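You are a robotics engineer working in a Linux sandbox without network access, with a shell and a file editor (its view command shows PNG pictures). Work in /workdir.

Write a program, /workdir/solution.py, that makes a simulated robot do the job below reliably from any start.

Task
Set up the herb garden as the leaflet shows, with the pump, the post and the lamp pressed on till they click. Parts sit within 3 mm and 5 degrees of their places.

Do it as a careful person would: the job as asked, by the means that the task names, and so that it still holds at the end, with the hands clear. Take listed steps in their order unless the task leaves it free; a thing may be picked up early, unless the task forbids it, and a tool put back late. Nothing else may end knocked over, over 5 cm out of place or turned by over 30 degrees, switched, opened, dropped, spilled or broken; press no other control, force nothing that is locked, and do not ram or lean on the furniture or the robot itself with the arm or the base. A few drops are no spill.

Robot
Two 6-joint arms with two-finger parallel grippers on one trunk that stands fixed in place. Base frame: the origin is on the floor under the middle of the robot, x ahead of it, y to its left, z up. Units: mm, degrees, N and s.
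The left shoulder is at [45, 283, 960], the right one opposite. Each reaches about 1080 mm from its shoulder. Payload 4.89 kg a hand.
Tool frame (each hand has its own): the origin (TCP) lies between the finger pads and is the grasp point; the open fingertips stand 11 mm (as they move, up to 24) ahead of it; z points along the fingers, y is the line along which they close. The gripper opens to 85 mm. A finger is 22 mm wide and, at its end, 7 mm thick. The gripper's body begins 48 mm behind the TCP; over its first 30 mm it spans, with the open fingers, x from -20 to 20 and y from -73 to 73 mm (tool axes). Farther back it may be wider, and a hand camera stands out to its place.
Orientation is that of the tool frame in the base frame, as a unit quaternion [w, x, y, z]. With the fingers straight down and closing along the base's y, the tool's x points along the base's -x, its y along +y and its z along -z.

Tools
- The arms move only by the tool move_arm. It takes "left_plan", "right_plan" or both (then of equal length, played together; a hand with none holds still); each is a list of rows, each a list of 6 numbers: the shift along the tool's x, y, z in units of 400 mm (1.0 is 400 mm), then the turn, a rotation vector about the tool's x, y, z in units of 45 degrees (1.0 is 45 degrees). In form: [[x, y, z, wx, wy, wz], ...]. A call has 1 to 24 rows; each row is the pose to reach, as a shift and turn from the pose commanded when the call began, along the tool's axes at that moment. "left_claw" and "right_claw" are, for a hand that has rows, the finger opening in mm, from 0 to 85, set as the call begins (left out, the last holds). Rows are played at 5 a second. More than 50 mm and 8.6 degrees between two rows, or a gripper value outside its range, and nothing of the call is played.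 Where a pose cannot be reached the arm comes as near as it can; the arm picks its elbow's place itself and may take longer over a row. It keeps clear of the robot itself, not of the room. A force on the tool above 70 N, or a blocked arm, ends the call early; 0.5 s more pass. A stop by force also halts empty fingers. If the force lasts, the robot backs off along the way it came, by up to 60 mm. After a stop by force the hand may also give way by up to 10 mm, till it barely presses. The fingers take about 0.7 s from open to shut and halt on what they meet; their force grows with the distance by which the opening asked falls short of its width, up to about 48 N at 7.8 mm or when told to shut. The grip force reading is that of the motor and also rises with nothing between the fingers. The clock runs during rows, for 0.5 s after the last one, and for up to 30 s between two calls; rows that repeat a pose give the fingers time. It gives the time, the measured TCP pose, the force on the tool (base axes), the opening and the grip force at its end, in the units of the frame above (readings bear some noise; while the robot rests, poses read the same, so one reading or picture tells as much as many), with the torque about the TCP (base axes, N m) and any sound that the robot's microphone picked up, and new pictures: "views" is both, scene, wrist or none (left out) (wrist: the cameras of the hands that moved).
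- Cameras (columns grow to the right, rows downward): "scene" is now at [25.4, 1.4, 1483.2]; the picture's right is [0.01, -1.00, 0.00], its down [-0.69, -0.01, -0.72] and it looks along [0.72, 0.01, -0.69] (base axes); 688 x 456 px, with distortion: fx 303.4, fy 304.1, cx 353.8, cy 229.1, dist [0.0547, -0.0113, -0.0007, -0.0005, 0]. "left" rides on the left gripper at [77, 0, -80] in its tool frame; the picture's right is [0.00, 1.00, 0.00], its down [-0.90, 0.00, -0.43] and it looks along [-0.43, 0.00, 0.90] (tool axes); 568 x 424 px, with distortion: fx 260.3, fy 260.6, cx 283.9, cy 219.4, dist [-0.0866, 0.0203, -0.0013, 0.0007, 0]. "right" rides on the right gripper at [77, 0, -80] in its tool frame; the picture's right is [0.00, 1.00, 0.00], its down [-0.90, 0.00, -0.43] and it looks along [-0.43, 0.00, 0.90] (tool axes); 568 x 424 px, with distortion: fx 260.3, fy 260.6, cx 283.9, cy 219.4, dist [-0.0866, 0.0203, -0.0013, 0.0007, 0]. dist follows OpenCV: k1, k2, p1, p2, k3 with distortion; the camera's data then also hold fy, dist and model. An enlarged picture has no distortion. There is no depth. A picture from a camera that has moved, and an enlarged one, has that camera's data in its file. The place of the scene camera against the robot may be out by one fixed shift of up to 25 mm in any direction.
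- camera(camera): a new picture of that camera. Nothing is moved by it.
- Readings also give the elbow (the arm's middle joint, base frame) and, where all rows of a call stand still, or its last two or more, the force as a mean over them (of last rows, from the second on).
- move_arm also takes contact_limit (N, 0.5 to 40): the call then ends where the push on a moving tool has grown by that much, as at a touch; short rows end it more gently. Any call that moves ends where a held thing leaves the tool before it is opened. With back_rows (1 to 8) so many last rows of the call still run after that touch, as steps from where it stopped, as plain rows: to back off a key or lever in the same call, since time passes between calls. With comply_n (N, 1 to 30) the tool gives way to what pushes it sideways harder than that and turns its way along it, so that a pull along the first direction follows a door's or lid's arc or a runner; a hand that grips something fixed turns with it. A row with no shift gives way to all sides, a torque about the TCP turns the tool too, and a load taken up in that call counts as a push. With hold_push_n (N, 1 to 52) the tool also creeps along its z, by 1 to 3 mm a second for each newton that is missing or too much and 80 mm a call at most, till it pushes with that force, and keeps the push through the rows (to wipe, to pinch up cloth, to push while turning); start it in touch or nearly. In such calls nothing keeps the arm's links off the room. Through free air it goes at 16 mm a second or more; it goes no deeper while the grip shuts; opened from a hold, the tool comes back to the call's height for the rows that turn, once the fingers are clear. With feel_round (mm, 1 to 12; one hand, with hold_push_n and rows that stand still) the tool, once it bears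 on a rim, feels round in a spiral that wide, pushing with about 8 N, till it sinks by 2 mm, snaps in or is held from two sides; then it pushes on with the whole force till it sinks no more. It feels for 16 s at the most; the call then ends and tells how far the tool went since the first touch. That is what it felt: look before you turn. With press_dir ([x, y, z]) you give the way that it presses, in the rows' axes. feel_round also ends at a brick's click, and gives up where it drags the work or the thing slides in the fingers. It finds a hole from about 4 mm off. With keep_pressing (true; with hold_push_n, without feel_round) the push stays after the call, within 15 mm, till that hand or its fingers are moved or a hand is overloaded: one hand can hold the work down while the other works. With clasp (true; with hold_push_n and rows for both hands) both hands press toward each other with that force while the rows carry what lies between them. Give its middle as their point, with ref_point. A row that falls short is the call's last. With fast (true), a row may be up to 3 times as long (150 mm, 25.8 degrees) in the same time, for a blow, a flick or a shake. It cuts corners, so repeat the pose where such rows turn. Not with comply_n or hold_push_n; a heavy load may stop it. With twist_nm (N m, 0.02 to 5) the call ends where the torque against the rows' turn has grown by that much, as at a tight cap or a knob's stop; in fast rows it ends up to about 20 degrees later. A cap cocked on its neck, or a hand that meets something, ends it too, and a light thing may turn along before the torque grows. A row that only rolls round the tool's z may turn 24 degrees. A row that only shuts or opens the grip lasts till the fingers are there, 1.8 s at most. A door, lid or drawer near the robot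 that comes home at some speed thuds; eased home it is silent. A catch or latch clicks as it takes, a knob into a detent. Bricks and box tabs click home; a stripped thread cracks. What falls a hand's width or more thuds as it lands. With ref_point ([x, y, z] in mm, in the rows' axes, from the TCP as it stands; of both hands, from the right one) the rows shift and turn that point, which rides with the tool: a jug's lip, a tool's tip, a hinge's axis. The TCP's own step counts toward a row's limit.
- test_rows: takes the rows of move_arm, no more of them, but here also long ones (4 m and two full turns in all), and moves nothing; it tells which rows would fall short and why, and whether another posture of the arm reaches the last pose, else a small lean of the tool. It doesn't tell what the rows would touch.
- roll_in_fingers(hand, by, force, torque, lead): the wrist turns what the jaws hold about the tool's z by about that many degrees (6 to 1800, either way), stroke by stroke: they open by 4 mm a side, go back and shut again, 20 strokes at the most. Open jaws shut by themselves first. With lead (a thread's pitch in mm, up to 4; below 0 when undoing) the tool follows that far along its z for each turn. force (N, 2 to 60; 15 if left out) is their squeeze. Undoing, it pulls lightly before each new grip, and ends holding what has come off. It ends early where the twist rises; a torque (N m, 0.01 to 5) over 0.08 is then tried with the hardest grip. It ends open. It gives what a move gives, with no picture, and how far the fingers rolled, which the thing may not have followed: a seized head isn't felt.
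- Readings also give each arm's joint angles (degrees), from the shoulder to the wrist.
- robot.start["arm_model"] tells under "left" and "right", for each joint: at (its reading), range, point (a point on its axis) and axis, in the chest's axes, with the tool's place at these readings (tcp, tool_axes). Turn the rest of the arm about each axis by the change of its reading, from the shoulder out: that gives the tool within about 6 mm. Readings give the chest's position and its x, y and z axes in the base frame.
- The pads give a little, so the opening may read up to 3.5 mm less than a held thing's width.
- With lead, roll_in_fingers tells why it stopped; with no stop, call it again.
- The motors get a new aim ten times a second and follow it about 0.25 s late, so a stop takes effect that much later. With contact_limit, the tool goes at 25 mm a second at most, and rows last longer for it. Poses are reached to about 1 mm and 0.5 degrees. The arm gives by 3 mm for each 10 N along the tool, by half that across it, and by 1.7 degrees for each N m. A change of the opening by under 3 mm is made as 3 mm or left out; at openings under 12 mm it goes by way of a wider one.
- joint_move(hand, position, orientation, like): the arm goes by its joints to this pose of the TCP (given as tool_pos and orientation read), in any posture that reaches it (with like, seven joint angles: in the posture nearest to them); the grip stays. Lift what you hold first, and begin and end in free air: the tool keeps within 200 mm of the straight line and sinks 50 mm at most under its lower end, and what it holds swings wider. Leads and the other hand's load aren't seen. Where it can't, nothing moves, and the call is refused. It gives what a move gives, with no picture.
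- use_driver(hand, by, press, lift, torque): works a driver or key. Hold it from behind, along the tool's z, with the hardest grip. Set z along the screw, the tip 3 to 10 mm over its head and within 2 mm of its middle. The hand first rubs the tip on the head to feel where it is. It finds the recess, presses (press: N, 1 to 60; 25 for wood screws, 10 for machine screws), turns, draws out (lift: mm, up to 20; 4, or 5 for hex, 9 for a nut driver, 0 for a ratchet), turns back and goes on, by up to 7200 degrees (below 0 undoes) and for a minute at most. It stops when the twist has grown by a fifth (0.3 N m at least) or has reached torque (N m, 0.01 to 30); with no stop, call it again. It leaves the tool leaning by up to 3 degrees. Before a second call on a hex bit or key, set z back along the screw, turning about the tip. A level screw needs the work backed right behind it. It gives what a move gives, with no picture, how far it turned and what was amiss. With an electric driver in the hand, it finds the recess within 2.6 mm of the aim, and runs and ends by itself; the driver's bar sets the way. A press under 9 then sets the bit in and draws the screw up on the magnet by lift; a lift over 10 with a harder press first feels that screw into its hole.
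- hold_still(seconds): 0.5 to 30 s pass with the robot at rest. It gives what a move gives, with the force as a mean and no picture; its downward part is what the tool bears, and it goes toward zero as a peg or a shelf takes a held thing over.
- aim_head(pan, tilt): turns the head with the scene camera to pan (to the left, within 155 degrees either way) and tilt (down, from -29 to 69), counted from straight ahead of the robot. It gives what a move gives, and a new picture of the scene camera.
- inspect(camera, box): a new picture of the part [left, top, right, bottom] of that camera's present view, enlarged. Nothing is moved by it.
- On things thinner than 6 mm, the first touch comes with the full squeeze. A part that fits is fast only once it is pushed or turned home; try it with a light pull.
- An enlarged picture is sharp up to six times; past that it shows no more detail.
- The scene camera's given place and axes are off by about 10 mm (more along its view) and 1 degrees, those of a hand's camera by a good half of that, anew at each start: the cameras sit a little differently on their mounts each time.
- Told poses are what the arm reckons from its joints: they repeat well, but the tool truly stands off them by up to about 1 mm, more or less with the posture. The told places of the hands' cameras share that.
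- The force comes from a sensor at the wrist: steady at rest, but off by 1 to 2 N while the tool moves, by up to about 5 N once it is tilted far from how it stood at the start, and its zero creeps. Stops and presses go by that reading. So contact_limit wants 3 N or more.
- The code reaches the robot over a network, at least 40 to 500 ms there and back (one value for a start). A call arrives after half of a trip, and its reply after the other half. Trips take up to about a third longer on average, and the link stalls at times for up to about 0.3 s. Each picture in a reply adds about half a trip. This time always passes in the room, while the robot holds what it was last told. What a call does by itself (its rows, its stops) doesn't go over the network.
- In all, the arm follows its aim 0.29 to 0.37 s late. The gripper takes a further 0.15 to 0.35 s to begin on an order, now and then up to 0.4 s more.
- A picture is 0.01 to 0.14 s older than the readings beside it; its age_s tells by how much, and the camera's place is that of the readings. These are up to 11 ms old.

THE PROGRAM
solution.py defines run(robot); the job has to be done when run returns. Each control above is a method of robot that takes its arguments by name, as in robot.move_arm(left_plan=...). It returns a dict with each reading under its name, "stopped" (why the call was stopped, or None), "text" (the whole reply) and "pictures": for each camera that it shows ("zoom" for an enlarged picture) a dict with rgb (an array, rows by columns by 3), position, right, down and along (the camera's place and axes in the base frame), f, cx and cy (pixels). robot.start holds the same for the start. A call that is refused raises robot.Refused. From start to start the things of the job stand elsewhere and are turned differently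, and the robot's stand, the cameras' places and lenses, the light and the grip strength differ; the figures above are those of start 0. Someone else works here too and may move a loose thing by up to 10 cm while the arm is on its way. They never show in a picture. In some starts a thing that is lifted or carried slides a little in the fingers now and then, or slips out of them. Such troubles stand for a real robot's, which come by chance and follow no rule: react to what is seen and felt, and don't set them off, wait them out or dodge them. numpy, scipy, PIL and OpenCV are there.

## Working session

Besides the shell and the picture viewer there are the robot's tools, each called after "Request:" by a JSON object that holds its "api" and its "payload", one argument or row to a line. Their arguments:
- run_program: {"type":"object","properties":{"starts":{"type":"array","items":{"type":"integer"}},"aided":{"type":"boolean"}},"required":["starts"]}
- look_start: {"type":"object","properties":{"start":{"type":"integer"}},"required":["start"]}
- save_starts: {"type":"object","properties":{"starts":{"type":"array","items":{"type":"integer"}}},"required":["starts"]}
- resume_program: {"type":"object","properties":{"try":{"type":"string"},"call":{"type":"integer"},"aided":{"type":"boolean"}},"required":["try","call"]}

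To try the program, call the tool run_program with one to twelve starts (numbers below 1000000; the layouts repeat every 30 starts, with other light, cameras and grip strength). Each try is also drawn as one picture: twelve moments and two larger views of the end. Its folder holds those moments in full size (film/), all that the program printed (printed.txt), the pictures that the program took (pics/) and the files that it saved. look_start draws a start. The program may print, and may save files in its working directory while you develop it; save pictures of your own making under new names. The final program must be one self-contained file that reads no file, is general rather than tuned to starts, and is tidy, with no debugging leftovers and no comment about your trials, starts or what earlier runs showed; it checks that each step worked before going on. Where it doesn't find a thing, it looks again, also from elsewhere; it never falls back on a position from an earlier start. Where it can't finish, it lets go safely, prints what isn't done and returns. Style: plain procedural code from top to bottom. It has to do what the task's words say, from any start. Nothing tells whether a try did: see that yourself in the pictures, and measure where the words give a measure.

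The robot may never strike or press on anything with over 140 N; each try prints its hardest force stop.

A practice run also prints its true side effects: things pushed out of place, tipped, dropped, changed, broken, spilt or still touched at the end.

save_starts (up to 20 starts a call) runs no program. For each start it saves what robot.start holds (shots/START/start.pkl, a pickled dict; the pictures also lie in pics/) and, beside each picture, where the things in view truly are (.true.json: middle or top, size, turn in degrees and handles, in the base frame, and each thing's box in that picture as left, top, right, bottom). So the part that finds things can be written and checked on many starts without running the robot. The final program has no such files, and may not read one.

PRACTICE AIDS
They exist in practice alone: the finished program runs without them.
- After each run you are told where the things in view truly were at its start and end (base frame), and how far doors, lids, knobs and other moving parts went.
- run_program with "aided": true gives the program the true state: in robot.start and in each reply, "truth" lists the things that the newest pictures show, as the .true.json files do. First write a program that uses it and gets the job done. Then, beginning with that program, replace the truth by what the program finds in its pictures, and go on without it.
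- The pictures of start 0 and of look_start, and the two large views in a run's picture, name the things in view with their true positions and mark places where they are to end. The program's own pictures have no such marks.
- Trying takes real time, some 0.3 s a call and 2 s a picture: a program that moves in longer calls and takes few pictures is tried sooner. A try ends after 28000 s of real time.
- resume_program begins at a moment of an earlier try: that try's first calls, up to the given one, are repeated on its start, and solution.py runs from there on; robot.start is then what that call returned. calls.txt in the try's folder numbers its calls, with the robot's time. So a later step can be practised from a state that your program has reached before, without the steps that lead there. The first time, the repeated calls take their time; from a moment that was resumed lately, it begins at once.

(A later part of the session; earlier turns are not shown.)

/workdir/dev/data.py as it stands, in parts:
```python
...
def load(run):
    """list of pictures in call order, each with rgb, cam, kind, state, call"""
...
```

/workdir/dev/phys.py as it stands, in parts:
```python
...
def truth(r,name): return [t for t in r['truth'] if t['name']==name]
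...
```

View /workdir/start0/pics/000_scene.png

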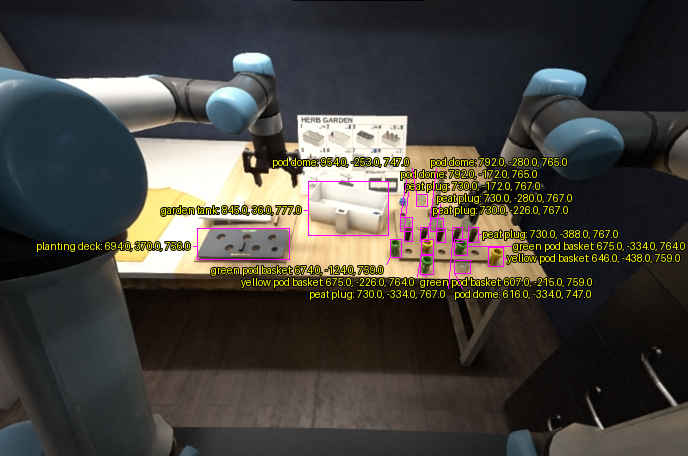

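```bash
cd /workdir; export OMP_NUM_THREADS=1; (python3 dev/t4.py $(seq 0 14) > /tmp/t4a.txt 2>&1 &) ; (python3 dev/t4.py $(seq 15 29) > /tmp/t4b.txt 2>&1 &) ; python3 - <<'E'
import pickle
TR=pickle.load(open('dev/truth.pkl','rb'))
for s in range(30):
    t=[t for t in TR[s] if t['name']=='garden tank'][0]; r=[t for t in TR[s] if 'rack' in t['name'] or 'tray' in t['name']]
    print(s,[round(v) for v in t['centre'][:2]],round(t['yaw']),[([round(v) for v in x['centre'][:2]],round(x['yaw'])) for x in r[:1]], end=' | ')
    if s%2: print()
print(sorted({t['name'] for t in TR[0]}))
E
cat dev/e8.py | head -60; ls runs | tail -3; ls runs/012*
```

```text
0 [845, 36] 75 [] | 1 [808, 33] 14 [] | 
2 [770, 14] 8 [] | 3 [723, 79] -175 [] | 
4 [791, -6] -178 [] | 5 [827, 8] 7 [] | 
6 [769, 29] -82 [] | 7 [764, 62] 21 [] | 
8 [840, 2] 0 [] | 9 [718, 32] 127 [] | 
10 [903, 104] 18 [] | 11 [844, 24] 169 [] | 
12 [815, 73] 8 [] | 13 [742, -24] 87 [] | 
14 [812, 54] -177 [] | 15 [829, 80] -94 [] | 
16 [896, 86] -23 [] | 17 [807, 37] 163 [] | 
18 [825, 93] 35 [] | 19 [827, 100] 17 [] | 
20 [831, -9] -177 [] | 21 [857, 74] -87 [] | 
22 [836, 1] 173 [] | 23 [803, 122] 179 [] | 
24 [879, 36] -31 [] | 25 [768, 98] -166 [] | 
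26 [757, 67] 176 [] | 27 [829, -11] 178 [] | 
28 [810, -23] -102 [] | 29 [772, 114] 176 [] | 
['filler stopper', 'garden tank', 'green pod basket', 'lamp hood', 'lamp post', 'peat plug', 'planting deck', 'pod dome', 'water pump', 'yellow pod basket']
def run(robot):
    rb=Rec(robot); rb.scene=rb.camera(camera='scene')['pictures']['scene']; L,R='left','right'
    rel(rb,R,[0,0,-14],step=2,contact_limit=4,tag='touch')
    r=press(rb,R,25,feel_round=4,rows=3); print(r['text'][:400])
    r=press(rb,R,25,rows=6); r=press(rb,R,40,rows=6)
    claw(rb,R,30); rel(rb,R,[0,0,80],hold=3); s=np.array([683.2,81,825]); snap(rb,R,s+[0,0,170],5); scene(rb,s+[0,0,80],3)
    mv(rb,R,[500,-300,1100],down())
    o=np.array([816.05,430.76,769.6]); A=Rot.from_rotvec([9.18,3.7,-82.83],degrees=True).as_matrix()
    G=np.c_[-A[:,1],-A[:,0],-A[:,2]]; g=o+A@[0,77,tip(30)-14]
    mv(rb,L,g+[0,0,200],G,claw=50); mv(rb,L,g+A[:,2]*40,G); mv(rb,L,g,G,step=10,hold=2,tag='at'); claw(rb,L,0)
    rel(rb,L,[0,0,40],step=5,hold=3,tag='lift'); snap(rb,L); rb.camera(camera='left')
    mv(rb,L,[650,330,1050],down(),hold=3,tag='up'); snap(rb,L); rb.camera(camera='left'); scene(rb,[600,330,1030],3)
    mv(rb,L,[600,80,1200],down(-90,65),hold=3,tag='show'); snap(rb,L); q=pose(rb,L)[0]; scene(rb,q,2)
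    for yaw,tilt,dist in[(90,62,210),(60,65,210),(90,35,210)]:
        mv(rb,R,*aim(q+[0,-25,-10],dist,yaw,tilt,0,up=5),hold=3,tag='look'); snap(rb,R,q+[0,-25,0],4); snap(rb,R)
    mv(rb,R,[500,-300,1100],down())
017_start27
017_start28
017_start29
calls.txt
film
film.png
log.pkl
p000_zoom.png
p001_scene.png
p008_zoom.png
p009_zoom.png
p016_zoom.png
p017_left.png
p019_zoom.png
p020_left.png
p021_zoom.png
p023_zoom.png
p024_zoom.png
p026_zoom.png
p027_zoom.png
p029_zoom.png
p030_zoom.png
p032_zoom.png
p033_zoom.png
pics
printed.txt
solution.py
```

```bash
cd /workdir; sleep 200; cat /tmp/t4a.txt /tmp/t4b.txt | cut -c1-150; cat dev/e7.py | head -40; grep -n "def press" -A8 dev/phys.py
```

```text
0 gre: 78 yel: 86 plu: 79 |29 dom: 68 |23 cap: 90 |15 pum: 87 |38 12s
1 gre: 90 yel: 90 plu: 82 |37 dom: 71 cap: 95 |55 pum: 77 |33 13s
2 gre: 89 yel: 90 plu: 73 |25 dom: 71 |25 cap: 88 |55 pum: 79 |48 13s
3 gre: 87 yel: 84 plu: 78 |31 dom: 76[875,-485,748 t89] 71 |32 cap: 90 |60 pum: 81 |42 12s
4 gre: 91 yel: 84 plu: 81 |30 dom: 74 cap: 90 |63 pum: 73 |31 11s
5 gre: 59[607,-299,759 t0 vs 613,-298,759 t0] yel: 89 |30 plu: 79 |31 dom: 74 cap: 94 |59 pum: 76 |44 13s
6 gre: 84 yel: 91 plu: 92 |30 dom: 75 |20 cap: 92 |59 pum: 75[867,-350,765 t90] |35 13s
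7 gre: 88 yel: 89 plu: 75 |22 dom: 76[858,-461,748 t179] |42 cap: 89 |62 pum: 73 |31 13s
8 gre: 88 yel: 85 plu: 71 |31 dom: 69 cap: 88 |54 pum: 74 |31 12s
9 gre: 92 yel: 91 plu: 89 |24 dom: 73 cap: 93 |53 pum: 74 |47 13s
10 gre: 80 yel: 87 plu: 75 |38 dom: 72 |39 cap: 88 |66 pum: 69 |38 13s
11 gre: 83 yel: 85 plu: 75 |28 dom: 64 |29 cap: 87 |59 pum: 75 |47 12s
12 gre: 85 yel: 91 plu: 72 |39 dom: 75[871,-473,747 t179] |37 cap: 84 |58 pum: 70 |43 12s
13 gre: 92 yel: 90 plu: 88 |32 dom: 69[868,-551,748 t179] 68 |38 cap: 91 |60 pum: 72 |36 13s
14 gre: 87 yel: 85 plu: 81 |28 dom: 63 cap: 88 |42 pum: 73 |45 11s
15 gre: 93 |25 yel: 89 plu: 79 |24 dom: 78 cap: 91[910,-121,748 t0] |38 pum: 81[936,-302,764 t87] |32 12s
16 gre: 92 yel: 87 plu: 78 |20 dom: 79 |32 cap: 87 |59 pum: 67 |37 13s
17 gre: 87 yel: 85 plu: 79 |27 dom: 72 |33 cap: 88 |46 pum: 70 |42 12s
18 gre: 88 yel: 87 plu: 76 |31 dom: 79 |33 cap: 93[860,-123,748 t0] |59 pum: 69[1001,-254,744 t91] |38 12s
19 gre: 91 yel: 86 plu: 73 |31 dom: 75[868,-452,747 t179] |36 cap: 88[912,-50,742 t0] |57 pum: 66[1006,-200,745 t90] |32 13s
20 gre: 84 yel: 79 plu: 78 |37 dom: 67 cap: 85 |45 pum: 71 |45 12s
21 gre: 85 yel: 84 plu: 73 |22 dom: 72[879,-451,748 t179] cap: 88 |41 pum: 79[969,-313,756 t114] |40 11s
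22 gre: 92 yel: 87 plu: 90 |44 dom: 71 cap: 94 |59 pum: 79[884,-391,764 t91] |32 12s
23 gre: 90 yel: 84 plu: 79 |30 dom: 76 cap: 90 |55 pum: 72 |47 13s
24 gre: 92 yel: 87 plu: 84 |26 dom: 78 cap: 92 |38 pum: 84 |41 13s
25 gre: 88 |28 yel: 92 |25 plu: 79 |24 dom: 75 |37 cap: 89 |58 pum: 75 |51 12s
26 gre: 54[599,-300,759 t0 vs 605,-297,759 t0] yel: 88 plu: 75 |29 dom: 66 |23 cap: 90 |56 pum: 78 |46 12s
27 gre: 91 yel: 51 plu: 85 |32 dom: 71 cap: 94 |57 pum: 76 |33 12s
28 gre: 92 yel: 85 plu: 83 |26 dom: 75 cap: 88 |48 pum: 70 |32 12s
29 gre: 93 |30 yel: 94 plu: 83 |32 dom: 75[765,-444,747 t179] cap: 92 |27 pum: 89 |48 11s
def run(robot):
    rb=Rec(robot); rb.scene=rb.camera(camera='scene')['pictures']['scene']; L,R='left','right'
    d=np.array([693.95,369.71,754.03]); D=Rz(-89.22); c=np.array([760.79,60.47,823.62]); T=Rz(75.23)
    g=d+D@[0,-26,2.5+tip(38)]; G=down(-89.22)
    mv(rb,L,g+[0,0,200],G,claw=55); mv(rb,L,g+[0,0,30],G); mv(rb,L,g,G,step=10,hold=2); claw(rb,L,0)
    rel(rb,L,[0,0,30],step=5,hold=3,tag='lift'); rel(rb,L,[0,0,100],hold=3); snap(rb,L)
    g=c+T@[0,-26,2.5+tip(38)+3]; G=down(75.23)
    mv(rb,L,g+[0,0,90],G,step=25); mv(rb,L,g+[0,0,30],G,hold=3,tag='over'); scene(rb,c,5); snap(rb,L)
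    mv(rb,L,g-[0,0,6],G,step=4,contact_limit=6,tag='down %.1f'%g[2]); press(rb,L,8); claw(rb,L,55); rel(rb,L,[0,0,100])
    go(rb,left=([480,480,1100],down()),right=aim(c,280,30,10,0),hold=3); P=[snap(rb,R)]
    mv(rb,R,*aim(c,260,-20,10,0),hold=3); P.append(snap(rb,R)); scene(rb,c,5)
    x=fit_flat(P,R,DECK,[*(c+[0,0,3]),75],(16,12,8,5,3,2,1.5)); print('deck on tank',x); c=x[:3]; T=Rz(x[3])
    p=np.array([942,-181,730.]); P=[]
    for yaw in(10,70):
        mv(rb,R,*aim(p+[0,0,15],300,yaw,15,0),hold=3); P.append(snap(rb,R,p+[0,0,15],5))
    p=fit_round(P,R,CAP,p,(24,16,12,8,5,3,2)); print('cap',p)
    G=down(90); gz=14.5+tip(25); p[2]=729
    mv(rb,R,p+[0,0,250],G,claw=40); mv(rb,R,p+[0,0,gz+30],G); mv(rb,R,p+[0,0,gz],G,step=10,hold=2,tag='at'); claw(rb,R,20)
    rel(rb,R,[0,0,30],step=5,hold=3,tag='lift'); rel(rb,R,[0,0,230]); snap(rb,R,pose(rb,R)[0]-[0,0,30],2.5)
    s=c+T@[103,-30,-10.4]
    mv(rb,R,[s[0],s[1],1000],G); mv(rb,R,s+[0,0,gz+25],G,step=25,hold=3,tag='over'); snap(rb,R,s+[0,0,10],2.5)
    mv(rb,R,s+[0,0,gz-5],G,step=4,contact_limit=4,tag='touch %.1f'%(s[2]+gz))
    for n in(8,15): press(rb,R,n,rows=6)
    claw(rb,R,36); rel(rb,R,[0,0,80],hold=3); snap(rb,R,s+[0,0,10],2.5)
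    p=np.array([859.3,-281.7,934.]); P=[]
    mv(rb,R,[700,-100,1100],down())
    for yaw in(0,80):
        mv(rb,R,*aim(p,220,yaw,0,0),hold=3); P.append(snap(rb,R,p,5))
    x=fit_flat(P,R,rrect(10,6,0,step=2),[*p,90],(24,16,12,8,5,3,2)); print('post',x); p=x[:3]
    G=down(x[3]); g=p+[0,0,-30+tip(12)]
    mv(rb,R,g+[0,0,60],G,claw=30); mv(rb,R,g,G,step=10,hold=2,tag='at'); claw(rb,R,0)
    rel(rb,R,[0,0,50],step=5,hold=3,tag='lift'); rel(rb,R,[0,0,110],hold=3); snap(rb,R,pose(rb,R)[0]-[0,0,170],5)
    mv(rb,R,[620,-100,1100],G,hold=3); scene(rb,pose(rb,R)[0]-[0,0,180],6); scene(rb,pose(rb,R)[0]-[0,0,90],3)
    q=pose(rb,R)[0]-[0,0,190]
    mv(rb,L,*aim(q,250,-90,50,0),hold=3); snap(rb,L,q,4); snap(rb,L)
    mv(rb,L,[480,480,1100],down())
    s=c+T@[0,80,-3]; G=down(x[3]*0+np.degrees(np.arctan2(T[1,0],T[0,0])))
    mv(rb,R,s+[0,0,250],G); mv(rb,R,s+[0,0,205],G,hold=3,tag='over'); snap(rb,R,s,6); scene(rb,s,6)
35:def press(rb,h,n,tag='press',rows=5,**kw):
36-    r=rb.move_arm(**{h+'_plan':[[0]*6]*rows},hold_push_n=n,**kw); say(rb,tag,h,r); return r
```

```bash
cd /workdir; ls -la src; git --version
```

```text
total 64
drwxr-xr-x  2 agent agent  4096 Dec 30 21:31 .
drwxr-xr-x 10 agent agent  4096 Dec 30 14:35 ..
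-rw-r--r--  1 agent agent 11018 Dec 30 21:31 a_base.py
-rw-r--r--  1 agent agent  4862 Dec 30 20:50 b_camera.py
-rw-r--r--  1 agent agent  5503 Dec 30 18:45 c_fit.py
-rw-r--r--  1 agent agent  7065 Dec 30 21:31 d_things.py
-rw-r--r--  1 agent agent 11504 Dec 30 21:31 e_find.py
-rw-r--r--  1 agent agent  5940 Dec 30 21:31 f_hold.pybash: git: command not found
```

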